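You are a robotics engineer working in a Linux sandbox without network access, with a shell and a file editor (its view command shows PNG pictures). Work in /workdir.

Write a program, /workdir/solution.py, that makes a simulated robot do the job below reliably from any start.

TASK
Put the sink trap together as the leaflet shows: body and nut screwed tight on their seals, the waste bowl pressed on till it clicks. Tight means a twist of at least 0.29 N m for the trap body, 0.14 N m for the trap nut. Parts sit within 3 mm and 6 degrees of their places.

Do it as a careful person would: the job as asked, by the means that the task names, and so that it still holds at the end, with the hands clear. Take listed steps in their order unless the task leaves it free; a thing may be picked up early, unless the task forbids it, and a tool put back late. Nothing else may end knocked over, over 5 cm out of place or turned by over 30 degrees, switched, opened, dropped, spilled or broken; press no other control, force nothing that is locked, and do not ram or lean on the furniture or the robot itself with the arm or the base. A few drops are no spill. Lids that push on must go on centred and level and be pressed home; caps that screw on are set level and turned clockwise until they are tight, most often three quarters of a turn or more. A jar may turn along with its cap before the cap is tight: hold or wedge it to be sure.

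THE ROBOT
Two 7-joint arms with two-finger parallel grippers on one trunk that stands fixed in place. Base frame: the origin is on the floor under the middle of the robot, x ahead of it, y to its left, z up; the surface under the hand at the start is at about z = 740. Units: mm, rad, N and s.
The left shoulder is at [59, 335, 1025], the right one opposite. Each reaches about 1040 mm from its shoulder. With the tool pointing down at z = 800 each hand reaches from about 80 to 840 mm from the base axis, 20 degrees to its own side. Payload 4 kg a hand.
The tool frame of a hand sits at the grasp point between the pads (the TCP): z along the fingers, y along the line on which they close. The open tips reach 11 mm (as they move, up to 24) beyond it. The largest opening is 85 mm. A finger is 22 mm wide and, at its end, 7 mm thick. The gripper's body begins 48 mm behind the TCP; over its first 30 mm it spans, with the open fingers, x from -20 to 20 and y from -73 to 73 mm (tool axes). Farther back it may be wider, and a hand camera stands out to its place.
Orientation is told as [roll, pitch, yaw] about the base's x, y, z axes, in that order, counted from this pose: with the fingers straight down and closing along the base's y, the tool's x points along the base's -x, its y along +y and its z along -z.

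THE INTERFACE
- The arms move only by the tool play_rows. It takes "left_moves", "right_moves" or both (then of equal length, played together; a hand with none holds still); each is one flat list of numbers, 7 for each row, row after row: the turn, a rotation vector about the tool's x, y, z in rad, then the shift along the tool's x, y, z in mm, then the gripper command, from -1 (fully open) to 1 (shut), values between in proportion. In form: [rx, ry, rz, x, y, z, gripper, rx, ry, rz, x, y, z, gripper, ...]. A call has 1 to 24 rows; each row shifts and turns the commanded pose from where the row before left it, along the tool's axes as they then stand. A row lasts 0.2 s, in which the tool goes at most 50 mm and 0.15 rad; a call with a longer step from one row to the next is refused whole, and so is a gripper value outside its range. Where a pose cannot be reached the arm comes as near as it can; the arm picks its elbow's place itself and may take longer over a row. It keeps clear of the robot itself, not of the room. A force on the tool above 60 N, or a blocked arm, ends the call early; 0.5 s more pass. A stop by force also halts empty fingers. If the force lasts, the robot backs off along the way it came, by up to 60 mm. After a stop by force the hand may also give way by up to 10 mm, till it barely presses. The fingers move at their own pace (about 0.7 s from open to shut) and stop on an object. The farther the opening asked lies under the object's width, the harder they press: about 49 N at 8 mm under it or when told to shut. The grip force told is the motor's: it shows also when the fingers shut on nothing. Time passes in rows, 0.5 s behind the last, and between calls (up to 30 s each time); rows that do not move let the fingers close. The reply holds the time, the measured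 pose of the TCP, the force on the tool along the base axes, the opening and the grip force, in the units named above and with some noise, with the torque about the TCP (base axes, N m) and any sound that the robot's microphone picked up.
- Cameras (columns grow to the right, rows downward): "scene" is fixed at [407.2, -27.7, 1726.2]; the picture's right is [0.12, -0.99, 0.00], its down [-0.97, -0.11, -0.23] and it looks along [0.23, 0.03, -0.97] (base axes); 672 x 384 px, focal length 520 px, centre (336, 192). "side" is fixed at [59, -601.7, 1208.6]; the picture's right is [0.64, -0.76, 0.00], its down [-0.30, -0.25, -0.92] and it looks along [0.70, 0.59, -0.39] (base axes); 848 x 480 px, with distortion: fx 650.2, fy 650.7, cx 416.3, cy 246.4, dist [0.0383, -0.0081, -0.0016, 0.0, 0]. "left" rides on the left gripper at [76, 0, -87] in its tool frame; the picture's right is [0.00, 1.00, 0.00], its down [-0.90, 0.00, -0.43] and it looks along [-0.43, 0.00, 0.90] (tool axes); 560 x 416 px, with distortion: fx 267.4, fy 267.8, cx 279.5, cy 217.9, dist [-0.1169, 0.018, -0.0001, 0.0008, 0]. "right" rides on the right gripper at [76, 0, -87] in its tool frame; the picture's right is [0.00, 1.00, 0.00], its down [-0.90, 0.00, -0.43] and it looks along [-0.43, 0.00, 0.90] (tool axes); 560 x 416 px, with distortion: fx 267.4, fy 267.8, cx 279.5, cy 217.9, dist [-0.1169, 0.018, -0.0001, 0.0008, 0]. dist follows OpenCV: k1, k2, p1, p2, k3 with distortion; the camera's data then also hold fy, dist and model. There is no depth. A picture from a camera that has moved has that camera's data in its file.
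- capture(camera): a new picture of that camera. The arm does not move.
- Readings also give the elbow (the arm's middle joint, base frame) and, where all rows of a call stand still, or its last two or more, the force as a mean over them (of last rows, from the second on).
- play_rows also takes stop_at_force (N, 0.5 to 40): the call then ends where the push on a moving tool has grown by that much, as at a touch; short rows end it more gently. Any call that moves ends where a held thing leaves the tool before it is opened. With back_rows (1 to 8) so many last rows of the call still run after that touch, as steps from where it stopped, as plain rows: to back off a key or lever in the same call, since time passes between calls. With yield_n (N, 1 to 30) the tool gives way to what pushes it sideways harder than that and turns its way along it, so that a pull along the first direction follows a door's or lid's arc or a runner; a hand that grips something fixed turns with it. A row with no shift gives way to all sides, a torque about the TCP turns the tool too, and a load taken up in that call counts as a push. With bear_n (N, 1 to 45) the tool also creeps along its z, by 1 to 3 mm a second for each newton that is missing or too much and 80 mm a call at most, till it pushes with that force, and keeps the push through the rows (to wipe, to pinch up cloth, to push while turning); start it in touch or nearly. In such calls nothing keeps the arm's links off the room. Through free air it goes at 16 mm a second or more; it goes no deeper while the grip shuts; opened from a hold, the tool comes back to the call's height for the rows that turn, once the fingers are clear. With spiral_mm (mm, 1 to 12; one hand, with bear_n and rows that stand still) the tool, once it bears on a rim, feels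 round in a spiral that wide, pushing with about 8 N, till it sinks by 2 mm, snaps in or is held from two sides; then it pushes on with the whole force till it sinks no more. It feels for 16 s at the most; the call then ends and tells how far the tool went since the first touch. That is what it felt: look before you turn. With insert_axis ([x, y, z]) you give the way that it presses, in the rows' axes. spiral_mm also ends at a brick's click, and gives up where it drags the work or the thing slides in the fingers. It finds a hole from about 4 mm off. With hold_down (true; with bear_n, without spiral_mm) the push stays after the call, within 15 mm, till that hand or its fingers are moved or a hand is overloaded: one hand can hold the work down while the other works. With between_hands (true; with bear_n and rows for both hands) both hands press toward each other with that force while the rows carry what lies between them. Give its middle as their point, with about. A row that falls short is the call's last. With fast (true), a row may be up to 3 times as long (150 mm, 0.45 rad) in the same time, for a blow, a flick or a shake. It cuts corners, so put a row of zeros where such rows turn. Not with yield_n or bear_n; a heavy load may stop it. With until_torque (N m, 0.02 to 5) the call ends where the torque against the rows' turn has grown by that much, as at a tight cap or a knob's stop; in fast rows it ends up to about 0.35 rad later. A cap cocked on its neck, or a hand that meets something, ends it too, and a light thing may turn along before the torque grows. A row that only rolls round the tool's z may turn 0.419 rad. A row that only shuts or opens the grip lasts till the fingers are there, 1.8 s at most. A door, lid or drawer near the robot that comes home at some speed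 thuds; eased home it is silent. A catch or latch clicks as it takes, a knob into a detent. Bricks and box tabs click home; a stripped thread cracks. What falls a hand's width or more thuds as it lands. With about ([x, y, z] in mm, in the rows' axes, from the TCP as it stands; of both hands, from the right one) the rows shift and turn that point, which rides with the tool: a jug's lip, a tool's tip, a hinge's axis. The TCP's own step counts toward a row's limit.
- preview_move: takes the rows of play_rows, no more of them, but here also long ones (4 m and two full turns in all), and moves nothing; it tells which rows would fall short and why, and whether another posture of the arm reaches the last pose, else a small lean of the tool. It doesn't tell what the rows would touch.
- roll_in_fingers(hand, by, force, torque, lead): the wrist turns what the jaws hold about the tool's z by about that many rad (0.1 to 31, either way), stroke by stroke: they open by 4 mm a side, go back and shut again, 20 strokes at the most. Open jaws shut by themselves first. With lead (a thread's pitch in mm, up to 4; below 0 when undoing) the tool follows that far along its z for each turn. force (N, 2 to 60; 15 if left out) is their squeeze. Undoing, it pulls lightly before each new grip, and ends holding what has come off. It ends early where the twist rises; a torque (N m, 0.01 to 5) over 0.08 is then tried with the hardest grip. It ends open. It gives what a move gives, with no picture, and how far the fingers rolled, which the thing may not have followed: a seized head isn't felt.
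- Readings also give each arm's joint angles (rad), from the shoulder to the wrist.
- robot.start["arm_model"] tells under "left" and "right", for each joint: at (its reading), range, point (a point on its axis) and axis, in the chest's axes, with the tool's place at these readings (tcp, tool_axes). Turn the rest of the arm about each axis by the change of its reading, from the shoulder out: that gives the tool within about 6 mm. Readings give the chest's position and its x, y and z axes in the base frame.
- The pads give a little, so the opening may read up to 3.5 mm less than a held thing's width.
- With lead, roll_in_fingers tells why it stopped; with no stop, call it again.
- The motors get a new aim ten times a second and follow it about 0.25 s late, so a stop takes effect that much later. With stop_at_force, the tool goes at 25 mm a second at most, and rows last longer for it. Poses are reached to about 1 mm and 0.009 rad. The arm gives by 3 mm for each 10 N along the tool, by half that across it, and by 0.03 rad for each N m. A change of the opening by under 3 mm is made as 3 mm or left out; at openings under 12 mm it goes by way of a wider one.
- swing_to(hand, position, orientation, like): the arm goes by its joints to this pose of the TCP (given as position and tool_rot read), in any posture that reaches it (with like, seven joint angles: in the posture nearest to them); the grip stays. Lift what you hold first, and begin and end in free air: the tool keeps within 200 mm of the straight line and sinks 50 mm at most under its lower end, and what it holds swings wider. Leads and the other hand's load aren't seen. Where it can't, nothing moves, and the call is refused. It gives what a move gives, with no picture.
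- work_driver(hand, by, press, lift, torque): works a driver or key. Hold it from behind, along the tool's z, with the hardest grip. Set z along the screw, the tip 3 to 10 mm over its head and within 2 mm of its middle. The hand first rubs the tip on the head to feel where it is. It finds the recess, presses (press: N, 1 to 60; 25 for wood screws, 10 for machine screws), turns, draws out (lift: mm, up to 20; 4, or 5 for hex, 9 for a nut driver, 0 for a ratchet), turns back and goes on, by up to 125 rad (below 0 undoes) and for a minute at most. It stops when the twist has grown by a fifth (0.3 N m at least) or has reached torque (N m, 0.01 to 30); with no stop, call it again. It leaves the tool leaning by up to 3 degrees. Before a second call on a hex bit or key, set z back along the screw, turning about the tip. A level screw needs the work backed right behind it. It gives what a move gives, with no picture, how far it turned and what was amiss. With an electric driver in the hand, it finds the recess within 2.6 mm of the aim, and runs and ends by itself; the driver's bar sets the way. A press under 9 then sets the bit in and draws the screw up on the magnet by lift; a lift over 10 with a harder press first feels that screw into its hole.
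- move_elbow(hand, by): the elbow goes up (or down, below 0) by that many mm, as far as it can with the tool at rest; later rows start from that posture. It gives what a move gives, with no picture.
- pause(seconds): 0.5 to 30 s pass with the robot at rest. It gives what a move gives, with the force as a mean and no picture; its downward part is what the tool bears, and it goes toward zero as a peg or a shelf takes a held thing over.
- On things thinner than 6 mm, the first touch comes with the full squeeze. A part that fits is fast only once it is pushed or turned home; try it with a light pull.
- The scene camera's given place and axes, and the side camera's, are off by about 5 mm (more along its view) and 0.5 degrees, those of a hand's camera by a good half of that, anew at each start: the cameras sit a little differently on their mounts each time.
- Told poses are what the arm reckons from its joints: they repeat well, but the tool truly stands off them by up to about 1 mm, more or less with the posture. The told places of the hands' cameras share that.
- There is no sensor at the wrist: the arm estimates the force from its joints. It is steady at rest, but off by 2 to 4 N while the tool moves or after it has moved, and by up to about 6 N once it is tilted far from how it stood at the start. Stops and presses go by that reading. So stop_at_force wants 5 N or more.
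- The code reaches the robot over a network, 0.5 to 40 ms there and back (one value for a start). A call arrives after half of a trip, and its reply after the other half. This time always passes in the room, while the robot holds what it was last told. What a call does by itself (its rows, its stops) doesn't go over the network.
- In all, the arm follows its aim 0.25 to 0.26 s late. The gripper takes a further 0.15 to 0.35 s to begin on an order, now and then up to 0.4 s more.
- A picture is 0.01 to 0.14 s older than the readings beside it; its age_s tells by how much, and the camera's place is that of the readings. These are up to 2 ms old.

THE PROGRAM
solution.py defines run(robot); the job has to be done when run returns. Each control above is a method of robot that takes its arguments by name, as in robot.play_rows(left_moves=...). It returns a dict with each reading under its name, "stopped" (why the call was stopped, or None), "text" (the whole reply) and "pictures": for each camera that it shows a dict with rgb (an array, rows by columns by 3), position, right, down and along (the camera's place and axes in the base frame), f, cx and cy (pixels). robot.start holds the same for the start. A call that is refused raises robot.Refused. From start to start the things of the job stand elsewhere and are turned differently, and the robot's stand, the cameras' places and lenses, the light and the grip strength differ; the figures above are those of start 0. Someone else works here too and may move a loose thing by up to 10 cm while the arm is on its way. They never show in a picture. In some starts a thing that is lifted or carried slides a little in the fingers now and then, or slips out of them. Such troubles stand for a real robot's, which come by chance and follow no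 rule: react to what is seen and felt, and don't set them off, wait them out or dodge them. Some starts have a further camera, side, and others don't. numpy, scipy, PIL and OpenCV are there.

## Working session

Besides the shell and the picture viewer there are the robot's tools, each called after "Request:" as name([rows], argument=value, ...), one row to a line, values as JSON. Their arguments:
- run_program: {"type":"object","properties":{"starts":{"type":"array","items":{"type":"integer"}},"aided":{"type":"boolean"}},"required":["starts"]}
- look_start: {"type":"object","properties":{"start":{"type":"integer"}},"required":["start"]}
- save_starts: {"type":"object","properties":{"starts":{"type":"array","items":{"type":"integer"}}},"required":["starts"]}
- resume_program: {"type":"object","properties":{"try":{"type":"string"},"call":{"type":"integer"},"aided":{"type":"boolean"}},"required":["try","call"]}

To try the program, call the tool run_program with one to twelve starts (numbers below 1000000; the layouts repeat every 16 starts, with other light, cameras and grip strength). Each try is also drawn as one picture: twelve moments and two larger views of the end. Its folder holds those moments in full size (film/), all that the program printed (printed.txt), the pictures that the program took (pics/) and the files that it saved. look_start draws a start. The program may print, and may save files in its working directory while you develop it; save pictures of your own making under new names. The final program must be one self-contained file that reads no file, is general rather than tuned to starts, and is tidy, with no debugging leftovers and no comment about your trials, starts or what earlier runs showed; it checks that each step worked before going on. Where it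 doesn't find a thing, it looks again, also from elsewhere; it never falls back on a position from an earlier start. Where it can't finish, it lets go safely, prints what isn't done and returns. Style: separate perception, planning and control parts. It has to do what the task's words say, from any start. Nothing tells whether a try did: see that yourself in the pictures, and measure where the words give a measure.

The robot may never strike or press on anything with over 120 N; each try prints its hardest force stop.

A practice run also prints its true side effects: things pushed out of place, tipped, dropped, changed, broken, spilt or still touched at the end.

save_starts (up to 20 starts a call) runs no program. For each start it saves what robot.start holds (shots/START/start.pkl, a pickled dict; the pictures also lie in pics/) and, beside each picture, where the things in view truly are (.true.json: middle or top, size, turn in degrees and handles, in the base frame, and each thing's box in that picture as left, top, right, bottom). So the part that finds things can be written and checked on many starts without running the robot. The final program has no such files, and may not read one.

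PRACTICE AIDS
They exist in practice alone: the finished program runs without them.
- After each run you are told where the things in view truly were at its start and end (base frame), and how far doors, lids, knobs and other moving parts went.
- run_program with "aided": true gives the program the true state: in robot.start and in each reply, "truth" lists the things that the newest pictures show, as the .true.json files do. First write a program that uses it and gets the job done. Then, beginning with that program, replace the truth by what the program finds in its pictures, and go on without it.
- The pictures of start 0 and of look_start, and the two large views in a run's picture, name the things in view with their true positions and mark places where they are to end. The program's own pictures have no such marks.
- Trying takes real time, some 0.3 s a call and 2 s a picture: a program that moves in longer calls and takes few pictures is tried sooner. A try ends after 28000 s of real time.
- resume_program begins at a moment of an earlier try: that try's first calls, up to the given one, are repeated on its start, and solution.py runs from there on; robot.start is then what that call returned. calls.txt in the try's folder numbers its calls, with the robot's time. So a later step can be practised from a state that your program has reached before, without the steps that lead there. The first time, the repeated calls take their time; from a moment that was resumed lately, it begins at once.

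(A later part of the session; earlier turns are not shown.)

```bash
cd /workdir; head -c 29000 src/60_job.py
```

```text
# ======================================================================================
# The job
# ======================================================================================

DOWN_POSTURE = (-0.3, 0.5, -0.8, 1.55, 0.37, 1.25, 2.55)
SIDE_POSTURE = (-0.85, 1.05, -0.7, 2.05, -0.82, 0.9, 2.6)
SEARCH_ORDER = (CUP_SEAL, PIPE_SEAL, NUT, BODY, CUP, BOWL, PIPE, STRAINER, STOPPER)
SEARCH_BOUNDS = (340.0, 860.0, -520.0, 520.0)
SURVEY_PLACES = ((600, 200, 1000), (480, 130, 1000), (560, 330, 980), (660, 110, 970))
SEEN = 0.45
BODY_TWIST = 0.29
NUT_TWIST = 0.14
ATTEMPTS = 8


class Bench:
    """What is known about the parts: where the loose ones lie, and the trap as far as it stands."""

    def __init__(self, rig):
        self.rig = rig
        self.loose = {}
        self.fitted = ()
        self.base = Pose(WORK_SPOT)

    @property
    def trap(self):
        return Placed(assembly(self.fitted), self.base)

    def things(self, without=None):
        loose = [placed for part, placed in self.loose.items() if part is not without]
        return loose + ([self.trap] if self.fitted else [])

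    def obstacles(self, arm, without=None):
        return self.things(without) + [self.rig.other(arm).gripper]

    def note_trap(self, placed):
        self.base = upright(*placed.pose.p[:2], TABLE, heading_of(placed.pose.R[:, 0]))

    def add(self, part):
        self.loose.pop(part, None)
        if part not in self.fitted:
            self.fitted += (part,)

    def over_trap(self, placed):
        return bool(self.fitted) and np.linalg.norm((placed.middle - self.base.p)[:2]) < 25

    def encloses(self, placed):
        """Whether a part has come down over or into the trap's top."""
        return self.over_trap(placed) and placed.pose.p[2] < TABLE + self.trap.part.height + 1

    def on_trap(self, part):
        """Whether a part that is not yet fitted was last known to be on the trap."""
        return part in self.loose and self.over_trap(self.loose[part])

    def search(self, views, parts):
        """Look for loose parts in pictures and note those that are found."""
        for part in (part for part in SEARCH_ORDER if part in parts):
            self.loose.pop(part, None)
            foot = TRAY_RAILS if part in SEALS else TABLE if part is CUP else TRAY_FLOOR
            sightings = search(views, Placed(part, upright(0, 0, foot)), SEARCH_BOUNDS, self.things())
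            if sightings and sightings[0].score > SEEN:
                self.loose[part] = sightings[0].placed

    def locate(self, view, part, reach):
        """Measure a loose part near its last place. Returns whether it was there."""
        others = self.things(part)
        sighting = find_near([view], self.loose[part], others, reach)
        if sighting.score < SEEN:
            return False
        placed = sighting.placed
        if view.slack < 1:
            levels = (TABLE, TRAY_FLOOR, TRAY_RAILS) if part in SEALS else (TABLE, TRAY_FLOOR)
            drop = min((z - placed.pose.p[2] for z in levels), key=abs)
            ray = placed.middle - view.camera.p
            placed = measure([view], Placed(part, placed.pose.shifted(ray * drop / ray[2])), others, 0.3).placed
        self.loose[part] = placed
        return True


class Job:
    """The leaflet's steps, each with its checks. Any step can be begun again after a trouble."""

    def __init__(self, robot):
        self.rig = Rig(robot)
        self.left, self.right = self.rig.arms
        self.bench = Bench(self.rig)
        self.vice = None

    # ---------------------------------------------------------------- moving about

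    def go_home(self, arm):
        """Bring an empty hand to its resting pose, pointing down in a known posture."""
        if not arm.points_down:
            arm.move(self.far_watch_pose(arm))
        elif arm.pose.p[2] < 980:
            self.travel(arm, pointing_down([450, 250 * arm.sign, 1000], arm.yaw_of(arm.aim)))
        arm.swing(pointing_down([480, 250 * arm.sign, 1000]), DOWN_POSTURE)

    def far_watch_pose(self, arm):
        return pointing_sideways([420, 240 * arm.sign, 980], -arm.sign * np.pi / 2, 0.3)

    def go_watch(self, arm):
        """Bring an empty hand to where its camera sees the trap from the side."""
        if arm.points_down:
            self.travel(arm, pointing_down([450, 250 * arm.sign, 1000], arm.yaw_of(arm.aim)))
            arm.swing(self.far_watch_pose(arm), SIDE_POSTURE)
        if arm.gap < OPEN - 3:
            arm.grip(OPEN)
        goal = watch_pose(arm, self.bench.trap)
        if np.linalg.norm(goal.p - arm.aim.p) > 8:
            arm.move(goal)

    def take_sides(self, arm):
        """Make one hand the worker, pointing down, and the other the watcher."""
        if not arm.points_down:
            self.go_home(arm)
        self.go_watch(self.rig.other(arm))

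    def travel(self, arm, goal):
        """Take a downward hand to a pose: empty well above the parts, loaded low over the table."""
        if arm.load:
            lowest = arm.pose.p[2] + CARRY_HEIGHT - arm.held.skin[:, 2].min()
            speed, margin = (20.0 if arm.load.part in SEALS else 35.0), 10.0
        else:
            lowest, speed, margin = min(HOVER_HEIGHT, goal.p[2]), 45.0, 20.0
        arm.move(*plan_route(arm, goal, lowest, self.bench.obstacles(arm), margin), speed=speed)

    def side_views(self, arm):
        """Pictures from a working hand and from the hand that watches it."""
        return [arm.look(), self.rig.other(arm).look(slack=1.0)]

    # ---------------------------------------------------------------- loose parts

    def survey(self, arms, parts):
        """Look over the table, from more places if need be, until the parts are found."""
        views = []
        for x, y, z in SURVEY_PLACES:
            for arm in arms:
                self.travel(arm, pointing_down([x, y * arm.sign, z]))
                views.append(arm.look(slack=1.0))
            self.bench.search(views, parts)
            parts = [part for part in parts if part not in self.bench.loose]
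            if not parts:
                return

    def hover_over(self, arm, part):
        """Bring the hand over a loose part and see it there. Returns the picture."""
        for _ in range(4):
            if part not in self.bench.loose:
                self.survey([arm], [part])
            if part not in self.bench.loose:
                break
            self.travel(arm, pointing_down(self.bench.loose[part].pose.at_height(HOVER_HEIGHT).p))
            view = arm.look()
            if self.bench.locate(view, part, reach=20):
                return view
            self.bench.search([view], [part])
        raise Trouble(f"the {part.name} was not found")

    def pick(self, arm, part):
        """Take a loose part from the table or a tray."""
        bench = self.bench
        arm.grip(approach_gap(part))
        view = self.hover_over(arm, part)
        yaws = arm.sign * np.arange(-0.4, 2.8, 0.2)
        if part in SEALS and bench.loose[part].pose.p[2] > TRAY_RAILS - 3:
            yaws = [yaw_along(arm, rail_heading(view, bench.loose[part]) + np.pi / 2)]
        grasp = plan_grasp(bench.loose[part], yaws, bench.obstacles(arm, part))

        arm.move(grasp.at_height(arm.aim.p[2]))
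        if arm.feel(grasp.raised(approach_rise(part)), force=10.0):
            raise Trouble(f"something stands in the way to the {part.name}")
        if not bench.locate(arm.look(), part, reach=8):
            raise Trouble(f"the {part.name} is no longer where it was")
        self.take(arm, part, arm.yaw_of(grasp), lift=max(12.0, CARRY_HEIGHT - bench.loose[part].pose.p[2]))

    def take(self, arm, part, yaw, lift):
        """Come down round a part that has just been measured, grip it and lift it."""
        self.reach_round(arm, self.bench.loose[part], yaw)
        self.close_on(arm, part)
        placed = self.bench.loose.pop(part).seen_from(arm.pose)
        arm.load = squared(placed)
        arm.move(arm.aim.raised(lift), speed=10.0)
        self.check_load(arm)

    def reach_round(self, arm, placed, yaw):
        """Lower the open fingers on either side of a part."""
        grasp = grasp_pose(placed, yaw)
        arm.settle(grasp.raised(approach_rise(placed.part)), tolerance=0.8)
        if arm.feel(grasp) and arm.pose.p[2] > grasp.p[2] + 2:
            raise Trouble(f"the fingers came down on the {placed.part.name}")
        arm.settle(grasp, tolerance=0.7)

    def close_on(self, arm, part):
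        """Shut the jaws on a part; on a seal, only just enough to hold it round."""
        grip = GRIPS[part]
        for _ in range(4):
            error = arm.grip(grip.squeeze) - grip.width
            if abs(error) < (0.35 if part in SEALS else 2.5):
                return
            if part not in SEALS:
                break
            arm.grip(grip.width + 6)
        raise Trouble(f"the jaws did not shut on the {part.name} as they should")

    def check_load(self, arm):
        """See where the held part sits in the fingers."""
        self.note_load(arm, find_in_hand([arm.look()], arm.held, arm.pose, self.bench.things()))

    def note_load(self, arm, sighting):
        part = arm.load.part
        if abs(arm.gap - GRIPS[part].width) > 4 or (part in SEALS and sighting.score < SEEN - 0.1):
            raise Lost(f"the {part.name} is not in the fingers")
        if sighting.score < SEEN - 0.1:
            raise Trouble(f"the {part.name} does not sit in the fingers as it should")
        arm.load = sighting.placed.seen_from(arm.pose)

    def let_go(self, arm, part, rise):
        """Open the fingers clear of a part and draw back."""
        if arm.load:
            self.bench.loose[part], arm.load = arm.held, None
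        arm.grip(approach_gap(part))
        arm.back_off(rise)

    def put_down(self, arm, spot):
        """Stand the held part on the table."""
        part = arm.load.part
        goal = tool_for(arm.load, spot, pointing_down(spot))
        self.travel(arm, goal.raised(22))
        arm.feel(goal.raised(-2), speed=2.0)
        self.let_go(arm, part, approach_rise(part))
        self.bench.loose[part] = standing(self.bench.loose[part])

    # ---------------------------------------------------------------- work on the trap

    def note_trap(self, sighting):
        if sighting.score < SEEN - 0.1:
            raise Trouble("the trap is not where it was")
        self.bench.note_trap(sighting.placed)

    def sight_trap(self, views, reach=12.0):
        self.note_trap(find_near(views, self.bench.trap, reach=reach, lift=0.4, turned=False))

    def sight_rider(self, arm, part, askew=False):
        """See how a part sits on the trap. Returns its middle's height over its seat, or None."""
        bench = self.bench
        trap, rider = find_trap_and_rider(self.side_views(arm), bench.trap, part, askew)
        self.note_trap(trap)
        if rider.score < SEEN - 0.1:
            return None
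        bench.loose[part] = rider.placed
        return rider.placed.middle[2] - part.middle[2] - trap.placed.pose.p[2] - SEAT[part]

    def height_over_seat(self, arm, part):
        above = self.sight_rider(arm, part)
        if above is None:
            raise Trouble(f"the {part.name} does not sit on the trap as it should")
        return above

    def line_up(self, arm):
        """Bring the held part onto the trap's axis, just over its top."""
        bench, part = self.bench, arm.load.part

        def over(height):
            top = bench.trap.part.height + height + max(0.0, -GRIPS[part].tips - 4)
            return tool_for(arm.load, bench.base.p + top * UP, pointing_down(WORK_SPOT))

        self.travel(arm, over(14))
        for attempt in range(4):
            trap, held = find_trap_and_load(self.side_views(arm), bench.trap, arm.held, arm.pose)
            self.note_load(arm, held)
            self.note_trap(trap)
            off = np.linalg.norm((held.placed.pose.p - bench.base.p)[:2])
            if attempt > 0 and off < 0.6:
                return
            arm.settle(over(4), tolerance=0.45)
            if attempt > 0 and off < 1.0:
                return

    def lower_onto(self, arm, height, force):
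        """Lower the held part along the trap's axis until its foot is at a height over the table."""
        goal = arm.aim.raised(TABLE + height - arm.held.pose.p[2])
        if arm.load.part in SEALS:
            arm.feel(goal, speed=1.5)
            return
        if arm.feel(goal.raised(-2.0), speed=2.0):
            arm.bear(force)
        if arm.pose.p[2] > goal.p[2] + 3:
            arm.bear(force + 4, rows=10, spiral_mm=3)
        if arm.pose.p[2] > goal.p[2] + 3:
            raise Trouble(f"the {arm.load.part.name} does not go into its place")

    def set_on_trap(self, arm, part, height, force=8.0):
        """Fetch a part and set it on the trap, unless it is seen to sit there squarely already."""
        self.take_sides(arm)
        if self.bench.on_trap(part) and self.sits_squarely(arm, part, height):
            return
        if self.bench.on_trap(part):
            placed = self.bench.loose[part]
            arm.grip(approach_gap(part) + 6)
            self.take(arm, part, yaw_along(arm, heading_of(placed.pose.axis)) if placed.pose.tilt > 0.05 else 0.0,
                      lift=max(12.0, TABLE + self.bench.trap.part.height + 12 - placed.pose.p[2]))
        else:
            self.pick(arm, part)
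        self.line_up(arm)
        self.lower_onto(arm, height, force)
        top = max(self.bench.trap.part.height + TABLE, arm.held.skin[:, 2].max())
        self.let_go(arm, part, top + 30 - arm.pose.p[2])

    def sits_squarely(self, arm, part, height):
        """Look for a part on the trap; forget it if it is not there."""
        bench = self.bench
        top = max(bench.trap.part.height + TABLE, bench.loose[part].skin[:, 2].max())
        self.travel(arm, pointing_down(bench.base.at_height(top + 45).p))
        above = self.sight_rider(arm, part, askew=True)
        if above is None:
            del bench.loose[part]
            return False
        placed = bench.loose[part]
        off = np.linalg.norm((placed.middle - bench.base.p)[:2])
        if part in SEALS:
            return off < 4
        return off < 2 and placed.pose.tilt < 0.06 and above < height - SEAT[part] + 2.5

    def confirm(self, arm, part):
        if abs(self.height_over_seat(arm, part)) > 2 or self.bench.loose[part].pose.tilt > 0.07:
            raise Trouble(f"the {part.name} is not in its place")
        self.bench.add(part)

    def push_down(self, arm, gap, yaw, start, end, force):
        """Push with the fingertips, a gap apart round the trap's axis, from one height to another."""
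        reach = fingertip_reach(gap)
        arm.grip(gap)
        arm.roll_to(yaw)
        arm.settle(pointing_down(self.bench.base.p + (start + reach) * UP, yaw), tolerance=0.45)
        arm.feel(arm.aim.raised(end - start), force=force, speed=2.0)

    def seat_seal(self, arm, seal, gap, force):
        """Push a seal down its neck with the fingertips until it lies level on its seat."""
        top = self.bench.trap.part.height
        for _ in range(5):
            above = self.height_over_seat(arm, seal)
            placed = self.bench.loose[seal]
            if above < 1.3 and placed.pose.tilt < 0.05:
                self.bench.add(seal)
                return
            yaw = yaw_along(arm, heading_of(placed.pose.axis)) if placed.pose.tilt > 0.05 else 0.0
            start = max(placed.skin[:, 2].max() - TABLE, top) + 4
            self.push_down(arm, gap, yaw, start, SEAT[seal] + seal.height - 0.5, force)
            if arm.pose.p[2] - fingertip_reach(gap) > TABLE + SEAT[seal] + seal.height + 1:
                arm.bear(force, rows=15)
            arm.back_off(6)
            arm.grip(gap + 12)
            arm.move(arm.aim.at_height(TABLE + top + 40))
        raise Trouble(f"the {seal.name} does not go down to its seat")

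    def take_neck(self, arm, above=0.0):
        """Grip the body's neck from above, at the hand's present yaw."""
        self.reach_round(arm, Placed(BODY, self.bench.base.raised(SEAT[BODY] + above)), arm.yaw_of(arm.aim))
        self.close_on(arm, BODY)

    def turn_by_neck(self, arm, angle, push, above=0.0):
        """One clockwise stroke on the body's neck.

        A push keeps the cup from turning along; without one, the whole trap turns and is slid
        back to the work spot.
        """
        self.take_neck(arm, above)
        if push:
            arm.bear(push, rows=int(np.ceil(angle / 0.25)), roll=angle)
        else:
            arm.move(Pose([*WORK_SPOT[:2], arm.aim.p[2]], turn(-angle * UP) @ arm.aim.R), speed=5.0)
        self.bench.base = Pose([*arm.pose.p[:2], TABLE], turn(-angle * UP) @ self.bench.base.R)
        self.let_go(arm, BODY, approach_rise(BODY))

    def point_spout(self, arm, heading, push=0.0):
        """Turn the trap clockwise on the table until its spout has about this heading."""
        for _ in range(4):
            angle = (heading_of(self.bench.base.R[:, 0]) - heading + 0.35) % (2 * np.pi) - 0.35
            if angle < 0.35:
                return
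            arm.roll_to(min(angle, STROKE) + 0.3)
            self.sight_trap(self.side_views(arm))
            self.turn_by_neck(arm, min(angle, STROKE), push)
        raise Trouble("the trap does not turn")

    def close_vice(self, arm, goal, width):
        """Take hold of the trap from the side."""
        self.vice = arm
        arm.move(goal.advanced(-70))
        if arm.feel(goal, force=9.0) and np.linalg.norm(arm.pose.p - goal.p) > 3:
            raise Trouble("the holding hand does not get round the trap")
        arm.settle(goal, tolerance=0.6)
        if abs(arm.grip(SHUT) - width) > 3:
            raise Trouble("the holding hand did not shut on the trap")

    def open_vice(self):
        arm, self.vice = self.vice, None
        arm.grip(OPEN)
        arm.back_off(70)
        self.go_watch(arm)

    def tighten(self, arm, wanted, reach):
        """Twist what the hand grips against the holding hand. Returns the greatest twist measured."""
        def twist():
            return (arm.twist() - self.vice.twist()) / 2

        rest = [Pose()] * 3
        arm.play(rest)
        idle, start, peak, stalled = twist(), arm.yaw_of(arm.pose), 0.0, 0
        while peak < wanted and stalled < 8 and start - arm.yaw_of(arm.pose) < reach:
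            arm.play([Pose(R=turn((0.01 if peak > 0.15 else 0.022) * UP))] + rest)
            now = twist() - idle
            stalled = stalled + 1 if 0.25 < peak and now < peak + 0.02 else 0
            peak = max(peak, now)
        return peak

    # ---------------------------------------------------------------- the steps

    def get_ready(self):
        for arm in self.rig.arms:
            arm.grip(OPEN)
            self.go_home(arm)
        self.survey(self.rig.arms, PARTS)
        for arm in self.rig.arms:
            self.travel(arm, pointing_down([480, 250 * arm.sign, 1000]))

    def set_out_cup(self):
        """Stand the cup in the open, where both hands get at it."""
        bench = self.bench
        if CUP not in bench.loose:
            self.survey(self.rig.arms, [CUP])
        if CUP not in bench.loose:
            raise Trouble("the trap cup was not found")
        first = self.left if bench.loose[CUP].pose.p[1] > 0 else self.right
        for arm in (first, self.rig.other(first)):
            if self.rig.other(arm).pose.p[2] < 980:
                self.go_home(self.rig.other(arm))
            self.hover_over(arm, CUP)
            if np.linalg.norm((bench.loose[CUP].pose.p - WORK_SPOT)[:2]) > 20:
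                self.pick(arm, CUP)
                self.put_down(arm, WORK_SPOT)
            self.calibrate_camera(arm)
        bench.note_trap(bench.loose[CUP])
        bench.add(CUP)

    def calibrate_camera(self, arm):
        arm.mounting = None
        arm.grip(OPEN)
        self.hover_over(arm, CUP)
        cup, views = self.bench.loose[CUP], []
        for ahead, height, yaw in ((70, 95, 0.0), (0, 90, 0.0), (0, 90, 1.5), (0, 90, 3.0)):
            arm.roll_to(arm.sign * yaw)
            arm.move(pointing_down(cup.pose.at_height(TABLE + height).p + [ahead, 0, 0], arm.sign * yaw))
            views.append(arm.look())
        arm.roll_to(0.0)
        mounting, score = calibrate(views, Placed(CUP, cup.pose.at_height(TABLE)))
        if score < SEEN:
            raise Trouble("the cup did not stay put while the camera was checked against it")
        arm.mounting = mounting

    def fit_cup_seal(self):
        """The red seal goes over the cup's neck, down to its shoulder."""
        self.set_on_trap(self.left, CUP_SEAL, SEAT[CUP_SEAL] + 8)
        self.seat_seal(self.left, CUP_SEAL, gap=51.0, force=12.0)

    def fit_body(self):
        """The body is set on the cup's thread and screwed down until it sinks no more."""
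        arm, bench, last = self.left, self.bench, np.inf
        self.set_on_trap(arm, BODY, SEAT[BODY] + 9)
        for _ in range(12):
            arm.roll_to(STROKE + 0.3)
            above = self.height_over_seat(arm, BODY)
            if above < 2.0 and last - above < 0.7:
                bench.note_trap(Placed(BODY, Pose(bench.base.p, bench.loose[BODY].pose.R)))
                bench.add(BODY)
                return
            last = above
            self.turn_by_neck(arm, STROKE, push=15.0, above=above)
        raise Trouble("the trap body does not screw down")

    def tighten_body(self):
        """The body is twisted tight while the other hand holds the cup, with the spout out of its way."""
        arm, bench, yaw = self.left, self.bench, 1.5 * np.pi + 0.2
        self.take_sides(arm)
        self.travel(arm, pointing_down(bench.base.raised(bench.trap.part.height + 34).p, arm.yaw_of(arm.aim)))
        self.point_spout(arm, np.radians(115), push=15.0)
        arm.roll_to(yaw)
        self.sight_trap(self.side_views(arm))
        self.take_neck(arm)
        self.close_vice(self.right, cup_vice_pose(self.right, bench.trap), GRIPS[CUP].width)
        twist = self.tighten(arm, BODY_TWIST + 0.23, reach=0.7)
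        bench.base = bench.base.turned((arm.yaw_of(arm.pose) - yaw) * UP)
        arm.grip(approach_gap(BODY))
        self.open_vice()
        arm.back_off(approach_rise(BODY))
        if twist < BODY_TWIST + 0.1:
            raise Trouble("the trap body is not tight yet")
        print(f"The trap body is tight: {twist:.2f} N m.")

    def turn_spout_away(self):
        """The spout is turned away from the left hand, which is to hold the body later."""
        arm, bench = self.left, self.bench
        self.take_sides(arm)
        self.travel(arm, pointing_down(bench.base.raised(bench.trap.part.height + 34).p, arm.yaw_of(arm.aim)))
        self.point_spout(arm, np.radians(-90))
        arm.roll_to(0.0)
        self.sight_trap(self.side_views(arm))
        self.go_home(arm)

    def fit_pipe(self):
        """The dip pipe slides into the body, black band up."""
        self.set_on_trap(self.left, PIPE, SEAT[PIPE])
        self.confirm(self.left, PIPE)

    def fit_pipe_seal(self):
        """The blue seal is pushed down the pipe onto the body's neck."""
        self.set_on_trap(self.left, PIPE_SEAL, self.bench.trap.part.height - 5)
        self.seat_seal(self.left, PIPE_SEAL, gap=34.3, force=24.0)

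    def fit_nut(self):
        """The nut goes over the pipe and is screwed tight on the blue seal while the body is held."""
        arm, bench = self.right, self.bench
        self.set_on_trap(arm, NUT, SEAT[NUT] + 8.5)
        above = self.height_over_seat(arm, NUT)
        self.close_vice(self.left, barrel_vice_pose(self.left, bench.trap), 52.0)
        self.reach_round(arm, Placed(NUT, bench.base.raised(SEAT[NUT] + above)), arm.yaw_of(arm.aim))
        for _ in range(4):
            if arm.screw(by=9.0, lead=3.0, torque=0.2):
                break
        arm.roll_to(max(arm.yaw_of(arm.aim), -4.4), per_row=0.15)
        self.close_on(arm, NUT)
        twist = self.tighten(arm, NUT_TWIST + 0.2, reach=0.7)
        self.let_go(arm, NUT, TABLE + bench.trap.part.height + 34 - arm.pose.p[2])
        self.open_vice()
        arm.roll_to(0.0)
        if twist < NUT_TWIST + 0.12:
            raise Trouble("the trap nut is not tight yet")
        self.confirm(arm, NUT)
        print(f"The trap nut is tight: {twist:.2f} N m.")
        self.go_home(arm)

    def fit_bowl(self):
        """The waste bowl is set on the pipe and pressed until it clicks."""
        arm, top = self.right, SEAT[BOWL] + BOWL.height

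        def clicked():
            return any("snap" in sound or "click" in sound for sound in self.rig.sounds)

        if not self.bench.on_trap(BOWL):
            self.rig.sounds.clear()
        self.set_on_trap(arm, BOWL, SEAT[BOWL] + 1)
        if not clicked():
            self.height_over_seat(arm, BOWL)
            self.push_down(arm, 45.0, 0.0, top + 6, top - 2, force=7.0)
            for force in (16, 24, 32, 39, 45):
                arm.bear(force)
                if clicked():
                    break
            arm.back_off(30)
        if not clicked():
            raise Trouble("the waste bowl did not click")
        self.confirm(arm, BOWL)

    def fit_strainer(self):
        """The strainer is laid into the bowl."""
        self.set_on_trap(self.right, STRAINER, SEAT[STRAINER], force=10.0)
        self.confirm(self.right, STRAINER)

    def fit_stopper(self):
        """The stopper is pushed into the strainer."""
        self.set_on_trap(self.right, STOPPER, SEAT[STOPPER], force=22.0)
        self.confirm(self.right, STOPPER)

    def stand_clear(self):
        self.travel(self.right, pointing_down([450, -250, 1030]))

    def steps(self):
        return [self.get_ready, self.set_out_cup, self.fit_cup_seal, self.fit_body, self.tighten_body,
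                self.turn_spout_away, self.fit_pipe, self.fit_pipe_seal, self.fit_nut, self.fit_bowl,
                self.fit_strainer, self.fit_stopper, self.stand_clear]

    # ---------------------------------------------------------------- after a trouble

    def recover(self, trouble):
        """Let go of everything safely and bring the hands to where a step can begin again."""
        bench = self.bench
        for arm in self.rig.arms:
            arm.aim = arm.pose
            if not arm.points_down:
                continue
            if arm.load and not isinstance(trouble, Lost) and not bench.encloses(arm.held):
                arm.move(arm.aim.raised(15))
                self.put_down(arm, PARKING_SPOT * [1, arm.sign, 1])
            elif arm.load:
                held, arm.load = arm.held, None
                bench.loose[held.part] = held if bench.over_trap(held) else standing(held)
                arm.grip(approach_gap(held.part))
            elif arm.reading("grip_force") > 5:
                arm.grip(arm.gap + 18)
        if self.vice:
            self.open_vice()
        for arm in self.rig.arms:
            if arm.points_down:
                nearby = [thing.skin[:, 2].max() + 45 for thing in bench.things()
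                          if np.linalg.norm((thing.middle - arm.pose.p)[:2]) < 100]
                arm.move(arm.aim.at_height(max([arm.aim.p[2] + 15, HOVER_HEIGHT, *nearby])), speed=25.0)

    def carry_out(self, step):
        """Do a step, beginning again after each trouble. Returns whether it got done."""
        trouble = None
        for _ in range(ATTEMPTS):
            try:
                if trouble:
                    self.recover(trouble)
                step()
                return True
            except Trouble as new_trouble:
                trouble = new_trouble
                print(f"{step.__name__.replace('_', ' ')}: {trouble}")
        return False


def run(robot):
    job = Job(robot)
    steps = job.steps()
    for index, step in enumerate(steps):
        if not job.carry_out(step):
            print("Not done: " + ", ".join(step.__name__.replace("_", " ") for step in steps[index:]))
            return
    print("The trap is put together.")
```

```bash
cd /workdir; cat dev/hook.py dev/build.py dev/ed.py dev/seg.sh dev/vt.py dev/showfit.py; ls dev; ls runs | tail -12; ls runs/035_start0 | head -30; ls runs/035_start0/film
```

```text
# ------------------------------------------------------------------ development only
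import pickle, time, traceback
np.set_printoptions(suppress=True, linewidth=220, precision=1)
class DEV:
    truth = {}; n = 0; job = None; rig = None; fresh = set(); start_at = START_AT; stop_after = STOP_AFTER; pics = 0
def _t(): return f"[{DEV.n:3d} {DEV.rig.readings['t']:6.1f}]"
_call = Rig.call
def call(self, control, **kw):
    DEV.rig = self; DEV.n += 1
    reply = _call(self, control, **kw)
    for t in reply.get('truth') or []: DEV.truth[t['name']] = t
    extra = ' | '.join(l for l in reply.get('text', '').split('\n') if l and not l.startswith(('t:', 'left_', 'right_', 'chest', 'stopped', 'left joints', 'right joints', 'truth', 'picture')))
    if control != 'capture':
        h = kw.get('hand') or ('left' if 'left_moves' in kw else 'right')
        opts = {k: v for k, v in kw.items() if not k.endswith('moves') and k not in ('hand', 'position', 'orientation', 'like')}
        line = f"{_t()} {control[:4]} {h[0]} n{len(kw.get(h + '_moves', [])) // 7} {opts or ''} {reply[h + '_position']} {reply[h + '_tool_rot']} F{reply[h + '_wrist_force']} T{reply[h + '_wrist_torque'][2]} g{reply[h + '_finger_gap']} {(reply['stopped'] or '')[:110]} {extra[:160]}"
        open('moves.txt', 'a').write(line + ' j' + str(reply[h + '_joint angles']) + '\n')
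        if 'heard' in extra or (reply['stopped'] and 'as much as was asked' not in reply['stopped']): print('   !', line)
    return reply
Rig.call = call
_look = Arm.look
def look(self, slack=0.1):
    v = _look(self, slack); DEV.pics += 1; v.tag = f'{DEV.n:03d}{self.side[0]}'
    pickle.dump(dict(rgb=cv2.imencode('.png', np.clip(v.raw, 0, 255).astype(np.uint8))[1], camera=(v.camera.p, v.camera.R), hands=[(g.pose.p, g.pose.R, g.gap) for g in v.hands], slack=v.slack, focal=v.focal, centre=v.centre, dist=v.distortion, truth=dict(DEV.truth)), open(f'v{v.tag}.pkl', 'wb'))
    return v
Arm.look = look
_vinit = View.__init__
def vinit(self, picture, *a, **k): _vinit(self, picture, *a, **k); self.raw = picture['rgb']
View.__init__ = vinit
def _err(pl):
    name = pl.part.name if pl.part.name != 'trap' else 'trap cup'
    t = DEV.truth.get(name)
    if not t: return ''
    c = np.array(t['centre'], float); mid = pl.middle if pl.part.name != 'trap' else pl.pose.p + [0, 0, 27]
    if name == 'trap body': mid = pl.pose.to_world([13.5, 0, 37])
    return f"err{mid - c} tt{t['tilt']}"
def _show(s): return f"{s.placed.part.name.split()[-1]} {s.score:.2f} {s.placed.pose.p} tilt{np.degrees(s.placed.pose.tilt):.1f}" + (f" sp{np.degrees(heading_of(s.placed.pose.R[:, 0])):.0f}" if s.placed.part.has_spout else '') + ' ' + _err(s.placed)
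def _pl(p): return (p.part.name if p.part.name != 'trap' else [q.name for q in DEV.job.bench.fitted], p.pose.p, p.pose.R)
def _wrap(name):
    f = globals()[name]
    def g(views, *a, **k):
        t0 = time.time(); r = f(views, *a, **k)
        S = [r] if isinstance(r, Sighting) else list(r)
        if name == 'search': S = S[:2]
        tags = [getattr(v, 'tag', '?') for v in views]
        print(f"{_t()}   {name[-9:]} {','.join(tags)} {time.time() - t0:.1f}s: " + ' || '.join(_show(s) for s in S))
        pickle.dump((name, tags, [(_pl(s.placed), s.score) for s in S]), open('fits.pkl', 'ab'))
        return r
    globals()[name] = g
for _n in WRAPPED: _wrap(_n)
_cal = calibrate
def calibrate(views, cup):
    r = _cal(views, cup); print(_t(), '  calibrate', r[0][:3].round(2).tolist(), np.degrees(r[0][3:]).round(2).tolist(), round(r[1], 2)); return r
_jinit = Job.__init__
def jinit(self, robot):
    _jinit(self, robot); DEV.job = self; DEV.rig = self.rig
    for t in robot.start.get('truth') or []: DEV.truth[t['name']] = t
    if STATE:
        st = pickle.loads(STATE); by = {p.name: p for p in PARTS}
        self.bench.loose = {by[n]: Placed(by[n], Pose(*q)) for n, q in st['loose'].items()}; self.bench.fitted = tuple(by[n] for n in st['fitted']); self.bench.base = Pose(*st['base'])
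        for a, m in zip(self.rig.arms, st['mount']): a.mounting = m
        self.vice = {None: None, 'left': self.left, 'right': self.right}[st['vice']]; DEV.n = st['n']
        for k, v in st.get('extra', {}).items(): setattr(self, k, v)
Job.__init__ = jinit
_steps = Job.steps
def steps(self):
    out = []
    for s in _steps(self):
        def f(s=s):
            b = self.bench
            if not (STATE and not DEV.fresh): self.rig.call('pause', seconds=0.5)
            DEV.fresh.add(1)
            pickle.dump(dict(loose={p.name: (q.pose.p, q.pose.R) for p, q in b.loose.items()}, fitted=[p.name for p in b.fitted], base=(b.base.p, b.base.R), mount=[a.mounting for a in self.rig.arms], vice=self.vice and self.vice.side, n=DEV.n), open(f'state_{s.__name__}_{DEV.n}.pkl', 'wb'))
            print(f'{_t()} ===== {s.__name__}', flush=True)
            try: s()
            except Trouble as t: print(_t(), 'TROUBLE', t); raise
            if s.__name__ == DEV.stop_after: raise SystemExit
        f.__name__ = s.__name__; f.__doc__ = s.__doc__; out.append(f)
    names = [f.__name__ for f in out]
    return out[names.index(DEV.start_at):] if DEV.start_at else out
Job.steps = steps
_run = run
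def run(robot):
    t0 = time.time()
    try: _run(robot)
    except SystemExit: pass
    except Exception: traceback.print_exc(); print(traceback.format_exc())
    print('real', round(time.time() - t0), 'cpu', round(time.process_time()), 'pics', DEV.pics)
    for n in [p.name for p in PARTS]:
        t = DEV.truth.get(n)
        if t: print('  T', n, t['centre'], t['foot_top_z'], 'tilt', t['tilt'], end=';')
"""build.py [final] | [dev [state file] [stop=step]]"""
import sys, glob, os, re
src = ''.join(open(f).read() for f in sorted(glob.glob('/workdir/src/[0-9]*.py')))
args = sys.argv[1:]
if args and args[0] == 'dev':
    state = next((a for a in args if a.endswith('.pkl')), None); stop = next((a[5:] for a in args if a.startswith('stop=')), None)
    start = re.match(r'state_(.*)_\d+\.pkl', os.path.basename(state)).group(1) if state else None
    wrapped = [n for n in re.findall(r'^def (find_\w+|search)\(views', src, re.M)]
    src += f"\nSTART_AT = {start!r}; STOP_AFTER = {stop!r}; STATE = {open(state, 'rb').read() if state else None!r}; WRAPPED = {wrapped!r}\n" + open('/workdir/dev/hook.py').read()
    for a in args:
        if a.endswith('.py'): src += open(a).read()
open('/workdir/solution.py', 'w').write(src)
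compile(src, 'solution.py', 'exec')
def sub(f, a, b, n=1):
    f = '/workdir/src/' + [x for x in __import__('os').listdir('/workdir/src') if x.startswith(str(f))][0] if isinstance(f, int) else f
    s = open(f).read(); assert s.count(a) >= 1, (f, a); assert n == 0 or s.count(a) == n, (s.count(a), a); open(f, 'w').write(s.replace(a, b))
#!/bin/bash
# seg.sh run from to : merged moves and prints
d=$(ls -d /workdir/runs/$1* | head -1)
cat <(sed 's/ j\[.*//' $d/moves.txt) <(grep -E '^\[' $d/printed.txt) | awk -v a=$2 -v b=$3 '{s=$0; sub(/^\[ */,"",s); split(s,f," "); n=f[1]+0; if (n>=a && n<=b) print n "\t" $0}' | sort -s -n -k1,1 | cut -f2- | sed "s/the commanded pose is now the measured one//; s/the force on the tool changed by as much as was asked.*/TOUCH/; s/'stop_at_force'/saf/; s/(left hand): //; s/(right hand): //" | cut -c1-${4:-230}
import sys, glob, pickle, json, time, os
src = ''.join(open(f).read() for f in sorted(glob.glob('/workdir/src/[0-9]*.py')))
exec(compile(src, 'sol', 'exec'))
np.set_printoptions(suppress=True, linewidth=200, precision=2)
BY = {p.name: p for p in PARTS}
def load013(f):
    d = pickle.load(open(f, 'rb'))
    v = View(d['pic'], [Gripper(Pose(d['p'], d['R']), d['gap'])]); v.raw = d['pic']['rgb']
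    return v, d['truth']
def rep_hands(rep):
    return [Gripper(Pose(rep[h + '_position'], Rotation.from_euler('xyz', rep[h + '_tool_rot']).as_matrix() @ FINGERS_DOWN), rep[h + '_finger_gap']) for h in ('left', 'right')]
def truth_pose(t):
    c = np.array(t['centre'], float); yaw = np.radians(t['yaw']); part = BY[t['name']]
    z = t['foot_top_z'][0]
    if part is BODY: c -= 13.5 * level(yaw)
    return Placed(part, upright(c[0], c[1], z, yaw))
def draw(view, placeds, others=(), box=None, s=3, hands=False):
    im = np.clip(getattr(view, 'raw', view.rgb), 0, 255).astype(np.uint8)
    if box is None:
        uv = np.concatenate([view.project(p.skin) for p in placeds]); c = (uv.min(0) + uv.max(0)) / 2; r = (uv.max(0) - uv.min(0)).max() / 2 + 15
        box = (c[0] - r, c[1] - r, 2 * r, 2 * r); s = s / (2 * r) if s > 20 else s
    x0, y0, w, h = box
    M = np.array([[s, 0, -x0 * s], [0, s, -y0 * s]], float)
    im = cv2.warpAffine(im, M, (int(round(w * s)), int(round(h * s))), flags=cv2.INTER_CUBIC)
    for p in placeds:
        e = view.edges(p, [o for o in [*others, *placeds] if o is not p])
        if not len(e.local): continue
        uv = view.project(p.pose.to_world(e.local))
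        off, cert = view.find_edges(p.part.tone, uv, e.normals, 2)
        for q, o, c, wt in zip(uv, off, cert, e.weights):
            q = (q - [x0, y0]) * s
            col = (0, 255, 0) if c * np.exp(-(o / 1.2) ** 2) > 0.4 else (255, 0, 255)
            cv2.circle(im, (int(q[0] * 16), int(q[1] * 16)), 20 if wt > 0.45 else 12, col, -1, cv2.LINE_AA, 4)
    if hands:
        for g in view.hands:
            for lo, hi in g.boxes(False):
                for a in range(3):
                    for i in (0, 1):
                        for j in (0, 1):
                            P = np.zeros((12, 3)); P[:, a] = np.linspace(lo[a], hi[a], 12); P[:, (a + 1) % 3] = (lo, hi)[i][(a + 1) % 3]; P[:, (a + 2) % 3] = (lo, hi)[j][(a + 2) % 3]
                            P = g.pose.to_world(P); P = P[view.camera.to_local(P)[:, 2] > 15]
                            if len(P) > 1: cv2.polylines(im, [((view.project(P) - [x0, y0]) * s).astype(np.int32)], False, (0, 255, 255), 1)
    return im
def mosaic(ims, cols, out='/workdir/view/a.png'):
    w = max(i.shape[1] for i in ims); h = max(i.shape[0] for i in ims)
    W = np.zeros((h * ((len(ims) + cols - 1) // cols), w * cols, 3), np.uint8)
    for k, i in enumerate(ims): W[(k // cols) * h:(k // cols) * h + i.shape[0], (k % cols) * w:(k % cols) * w + i.shape[1]] = i
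    cv2.imwrite(out, W[:, :, ::-1])
def label(im, text):
    cv2.putText(im, text, (3, 14), 0, 0.45, (0, 0, 0), 3, cv2.LINE_AA); cv2.putText(im, text, (3, 14), 0, 0.45, (255, 255, 0), 1, cv2.LINE_AA); return im
def loadv(f):
    d = pickle.load(open(f, 'rb'))
    rgb = cv2.imdecode(d['rgb'], cv2.IMREAD_UNCHANGED); p, R = d['camera']
    pic = dict(position=p, right=R[:, 0], down=R[:, 1], along=R[:, 2], f=d['focal'][0], fy=d['focal'][1], cx=d['centre'][0], cy=d['centre'][1], dist=d['dist'], rgb=rgb)
    v = View(pic, [Gripper(Pose(a, b), g) for a, b, g in d['hands']], d['slack']); v.raw = rgb; v.truth = d['truth']; v.tag = os.path.basename(f)[1:-4]
    return v
def loadfits(run):
    out = []; f = open(f'{run}/fits.pkl', 'rb')
    while True:
        try: name, tags, S = pickle.load(f)
        except EOFError: return out
        out.append((name, tags, [Sighting(Placed(BY[n] if isinstance(n, str) else assembly(tuple(BY[q] for q in n)), Pose(p, R)), s) for (n, p, R), s in S]))
"""showfit.py run tag... : pictures with the fits that used them"""
exec(open('/workdir/dev/vt.py').read())
run = glob.glob('/workdir/runs/' + sys.argv[1] + '*')[0]; F = loadfits(run); ims = []
for a in sys.argv[2:]:
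    for f in sorted(glob.glob(f'{run}/v{int(a):03d}?.pkl')):
        v = loadv(f); S = [S for n, tags, S in F if v.tag in tags]
        P = [s.placed for s in S[-1]] if S else []
        ims.append(label(draw(v, P, box=(0, 0, 560, 416), s=1.4 if len(sys.argv) < 7 else 1.0), v.tag + ' ' + ' '.join(f'{s.score:.2f}' for s in (S[-1] if S else []))))
mosaic(ims, 2 if len(ims) < 5 else 3)
ba.py
base.py
build.py
cams.pkl
crop.py
e1.py
e10.py
e11.py
e12.py
e13.py
e14.py
e15.py
e16.py
e17.py
e18.py
e19.py
e2.py
e20.py
e21.py
e22.py
e23.py
e24.py
e3.py
e4.py
e5.py
e6.py
e7.py
e8.py
e9.py
ed.py
geo.py
hook.py
ik.py
last.sh
m1.py
m2.py
m3.py
m4.py
mos.py
seg.sh
showfit.py
src_v1
t1.py
t2.py
t3.py
t4.py
t5.py
t6.py
t7.py
vt.py
026_start5
027_start5
028_start5
029_start5
030_start5
031_start5
032_start5
033_start5
034_start5
035_start0
035_start3
035_start8
calls.txt
film
film.png
fits.pkl
moves.txt
pics
printed.txt
solution.py
state_fit_body_93.pkl
state_fit_bowl_363.pkl
state_fit_bowl_399.pkl
state_fit_cup_seal_64.pkl
state_fit_nut_301.pkl
state_fit_pipe_231.pkl
state_fit_pipe_seal_264.pkl
state_fit_stopper_446.pkl
state_fit_stopper_471.pkl
state_fit_stopper_493.pkl
state_fit_stopper_515.pkl
state_fit_stopper_537.pkl
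state_fit_stopper_560.pkl
state_fit_stopper_584.pkl
state_fit_stopper_606.pkl
state_fit_strainer_405.pkl
state_get_ready_1.pkl
state_set_out_cup_12.pkl
state_tighten_body_180.pkl
state_turn_spout_away_213.pkl
v007l.pkl
v009r.pkl
00_0s.png
01_48s.png
02_81s.png
03_105s.png
04_149s.png
05_214s.png
06_304s.png
07_427s.png
08_621s.png
09_730s.png
10_860s.png
11_991s.png
```

```bash
cd /workdir; dev/seg.sh 035_start0 430 475 | cut -c1-220; cat dev/e7.py | head -80
```

```text
[430  718.6] play r n1  [418.2, 1.2, 969.6] [0.001, -0.005, 0.002] F[-0.1, -0.6, -0.3] T-0.05 g58.3  
[431  719.6] play r n1  [417.2, 0.2, 968.3] [-0.007, -0.007, -0.007] F[-0.3, 0.1, -0.6] T-0.09 g58.3  
[432  720.3] play r n1  [417.2, 1.0, 969.2] [-0.004, -0.005, -0.005] F[-1.1, -0.6, -1.3] T-0.06 g58.3  
[433  721.0] play r n1  [417.2, 0.8, 969.2] [-0.005, -0.005, -0.005] F[-1.1, -0.6, -1.4] T-0.06 g58.3  
[434  721.8] play r n1  [418.4, 0.0, 969.1] [-0.005, -0.005, 0.004] F[-0.8, -0.5, -0.3] T-0.07 g58.3  
[435  722.7] play r n1  [417.9, 0.3, 968.9] [-0.005, -0.005, 0.004] F[-0.2, -0.1, -0.5] T-0.11 g58.3  
[437  722.7]   _and_load 436r,437l 0.9s: trap 0.62 [418.    1.7 739.9] tilt0.0 sp-92 err[-1.   1.7 -0.1] tt0 || strainer 0.61 [418.6   1.2 941.1] tilt0.1 err[-1.4  1.2  0.6] tt1
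[438  724.4] play r n1  [416.9, 1.3, 968.5] [-0.005, -0.005, 0.004] F[-0.1, 0.3, -0.7] T0.02 g58.3  
[439  725.1] play r n1  [417.1, 0.9, 969.3] [0.002, -0.003, -0.002] F[0.1, 0.7, -1.6] T-0.07 g58.3  
[440  728.0] play r n11 {saf: 7.0} [417.4, 1.0, 954.3] [0.0, -0.005, -0.002] F[-0.8, 0.7, -1.3] T-0.03 g58.3 stopped in row 11 TOUCH
[441  730.1] play r n8 {'bear_n': 10.0} [417.7, 1.2, 951.3] [-0.002, -0.009, -0.003] F[-2.3, -0.7, 9.5] T0.02 g58.3  
[442  731.8] play r n1  [417.6, 1.2, 951.4] [-0.002, -0.01, -0.003] F[-1.2, 1.1, -1.5] T0.05 g77.0  
[443  733.0] play r n3  [417.6, 0.5, 964.1] [-0.002, -0.01, -0.002] F[-0.4, 1.1, -0.5] T-0.25 g77.0  
[445  733.0]   and_rider 444r,445l 0.9s: trap 0.64 [418.2   1.5 740. ] tilt0.0 sp-93 err[-0.8  1.5 -0. ] tt0 || strainer 0.67 [418.4   1.5 923.1] tilt0.8 err[-0.6  0.6 -0.4] tt0
[446  735.0] paus r n0 {'seconds': 0.5} [417.7, 0.5, 963.9] [-0.002, -0.01, -0.003] F[-0.4, 1.0, -0.4] T-0.25 g77.0  
[446  735.0] ===== fit_stopper
[447  736.4] play r n1  [417.7, 0.5, 964.1] [-0.002, -0.01, -0.003] F[-0.7, 0.6, 0.1] T-0.21 g32.0  
[448  741.3] play r n18  [594.9, -332.1, 888.9] [0.002, 0.007, -0.002] F[-0.9, -0.3, -0.1] T-0.08 g32.0  
[449  741.3]   find_near 449r 0.0s: stopper 0.67 [ 599.1 -342.3  742.6] tilt0.0 err[ 0.1  0.7 -1.5] tt0
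[450  742.3] play r n2  [598.6, -342.3, 888.9] [0.004, -0.002, -0.001] F[-1.5, 0.6, 0.0] T-0.08 g32.0  
[451  746.3] play r n17 {saf: 10.0} [598.1, -342.5, 809.0] [0.002, -0.002, 0.0] F[-0.8, 0.6, -0.1] T0.06 g32.0  
[452  746.3]   find_near 452r 0.0s: stopper 0.67 [ 599.5 -342.3  743.8] tilt0.0 err[ 0.5  0.7 -0.3] tt0
[453  747.1] play r n1  [599.0, -342.4, 809.0] [0.004, -0.002, 0.0] F[-1.0, 0.5, -0.2] T-0.06 g32.0  
[454  748.7] play r n5 {saf: 7.0} [599.0, -342.9, 783.9] [-0.007, 0.005, 0.0] F[-1.8, 1.0, 0.7] T0.0 g32.0  
[455  749.4] play r n1  [599.0, -343.0, 784.4] [-0.007, 0.005, 0.0] F[-1.9, 1.0, 0.7] T0.0 g32.0  
[456  750.3] play r n1  [598.7, -342.1, 786.1] [0.002, -0.004, 0.0] F[-1.9, 0.5, 0.1] T-0.06 g32.0  
[457  751.0] play r n1  [599.8, -341.9, 784.4] [0.004, -0.002, 0.0] F[-1.8, 0.6, 0.6] T-0.02 g32.0  
[458  752.4] play r n1  [599.8, -342.0, 784.5] [0.004, -0.002, 0.0] F[-1.6, 0.4, 1.1] T0.01 g14.0  
[459  754.0] play r n5  [599.8, -342.2, 802.7] [0.004, -0.004, 0.0] F[-1.3, 0.7, -0.8] T-0.09 g14.0  
[460  754.0]   d_in_hand 460r 0.1s: stopper 0.65 [ 599.9 -341.7  761. ] tilt0.5 err[ 1.   0.2 -1.1] tt0
[461  757.9] play r n15  [466.5, -91.3, 809.1] [0.002, -0.002, 0.0] F[-0.8, 0.4, -0.9] T-0.21 g14.0  
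[462  761.2] play r n14  [418.4, 1.8, 994.6] [-0.005, -0.005, 0.0] F[-1.3, 0.4, -0.9] T-0.07 g14.0  
[464  761.2]   _and_load 463r,464l 1.1s: trap 0.06 [424.5  -7.5 740. ] tilt0.0 sp-98 err[ -37.5 -106.5   -2. ] tt91 || stopper 0.73 [418.3   2.5 954. ] tilt0.2 err[ 0.3  1.6 -0.1] tt1
[464  761.2] TROUBLE the trap is not where it was
[465  763.5] play r n2  [418.1, 1.3, 1010.3] [-0.003, -0.005, 0.0] F[-0.8, 0.6, -0.3] T-0.2 g14.0  
[466  767.5] play r n17  [385.1, -141.2, 802.6] [-0.005, -0.005, 0.002] F[-1.1, -0.7, 0.3] T-0.03 g14.0  
[467  770.6] play r n12 {saf: 7.0} [386.2, -141.9, 780.4] [-0.005, -0.005, 0.0] F[-1.6, 0.0, 0.8] T0.03 g14.0 stopped in row 12 TOUCH
[468  771.8] play r n1  [386.1, -141.0, 780.4] [-0.003, -0.005, 0.0] F[-1.7, -0.3, 0.2] T0.02 g32.4  
[469  773.1] play r n4  [385.5, -141.4, 805.1] [-0.006, -0.007, 0.0] F[-1.2, -0.1, -0.4] T-0.34 g32.4  
[470  774.8] play r n6  [384.9, -141.8, 890.0] [-0.005, -0.006, 0.0] F[-1.2, 0.6, -1.1] T-0.15 g32.4  
[471  775.8] paus r n0 {'seconds': 0.5} [385.4, -141.4, 890.0] [-0.005, -0.006, 0.0] F[-1.0, 0.7, -0.9] T-0.17 g32.4  
[471  775.8] ===== fit_stopper
[472  776.6] play r n1  [385.4, -141.4, 890.0] [-0.005, -0.006, 0.0] F[-1.0, 0.8, -0.8] T-0.17 g32.4  
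[473  777.3] play r n1  [386.3, -141.0, 890.3] [0.004, -0.005, 0.0] F[-1.5, 0.9, -0.9] T-0.18 g32.4  
[474  777.3]   find_near 474r 0.0s: stopper 0.70 [ 385.5 -140.5  739.3] tilt0.0 err[-0.5  0.5 -0.8] tt0
[475  778.6] play r n3  [385.4, -140.6, 889.7] [0.005, 0.002, 0.201] F[-1.1, 1.3, 0.2] T-0.14 g32.4  
def run(robot):
    b = Bot(robot)
    h = 'left'
    for name, d, w in (('cup seal', 58, 4.0), ('pipe seal', 40, 3.8)):
        for k, mode in enumerate(('out1', 'out2', 'out.5', 'out1', 'wall', 'wall')):
            b.move(h, list(b.truth[name]['centre'][:2]) + [830], down(0), quiet=True); b.snap(h, 'x')
            c = np.array(b.truth[name]['centre'][:2])
            yaw = np.radians(b.truth['trap body']['yaw'] + 90)
            if mode == 'wall':
                c = c + (d - w) / 2 * np.array([np.sin(yaw), -np.cos(yaw)]); z = 777.0; g0 = 16; g = 0
            else:
                z = 766 if d == 58 else 769; g0 = d + 9; g = d - 0.3 - float(mode[3:])
            b.move(h, [c[0], c[1], z + 15], down(yaw), grip=grip_cmd(g0), quiet=True)
            b.move(h, [c[0], c[1], z], step=8, quiet=True)
            b.grip[h] = grip_cmd(g); r1 = b.play(h, still(b, h, 1))
            log = []
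            for j, dp in enumerate(((0, 0, 8), (0, 0, 60), (-120, -100, 60), (0, 0, 20))):
                rep = b.move(h, np.array([c[0], c[1], z]) + dp, step=4 if j == 0 else 20, quiet=True)
                b.snap(h, f'{name[0]}{k}{j}')
                t = b.truth[name]
                log.append((round(rep['left_position'][2] - t['centre'][2]), t['tilt'], rep['left_finger_gap'], rep['stopped']))
            print(name, mode, r1['left_position'][2], r1['left_finger_gap'], r1['left_grip_force'], log)
            b.move(h, [c[0], c[1], z + 0.5 + min(8, max(0, log[-1][0] - (z - 755)))], step=8, quiet=True)
            b.grip[h] = grip_cmd(g0); b.play(h, still(b, h, 1))
            b.move(h, [c[0], c[1], 830], quiet=True)
```

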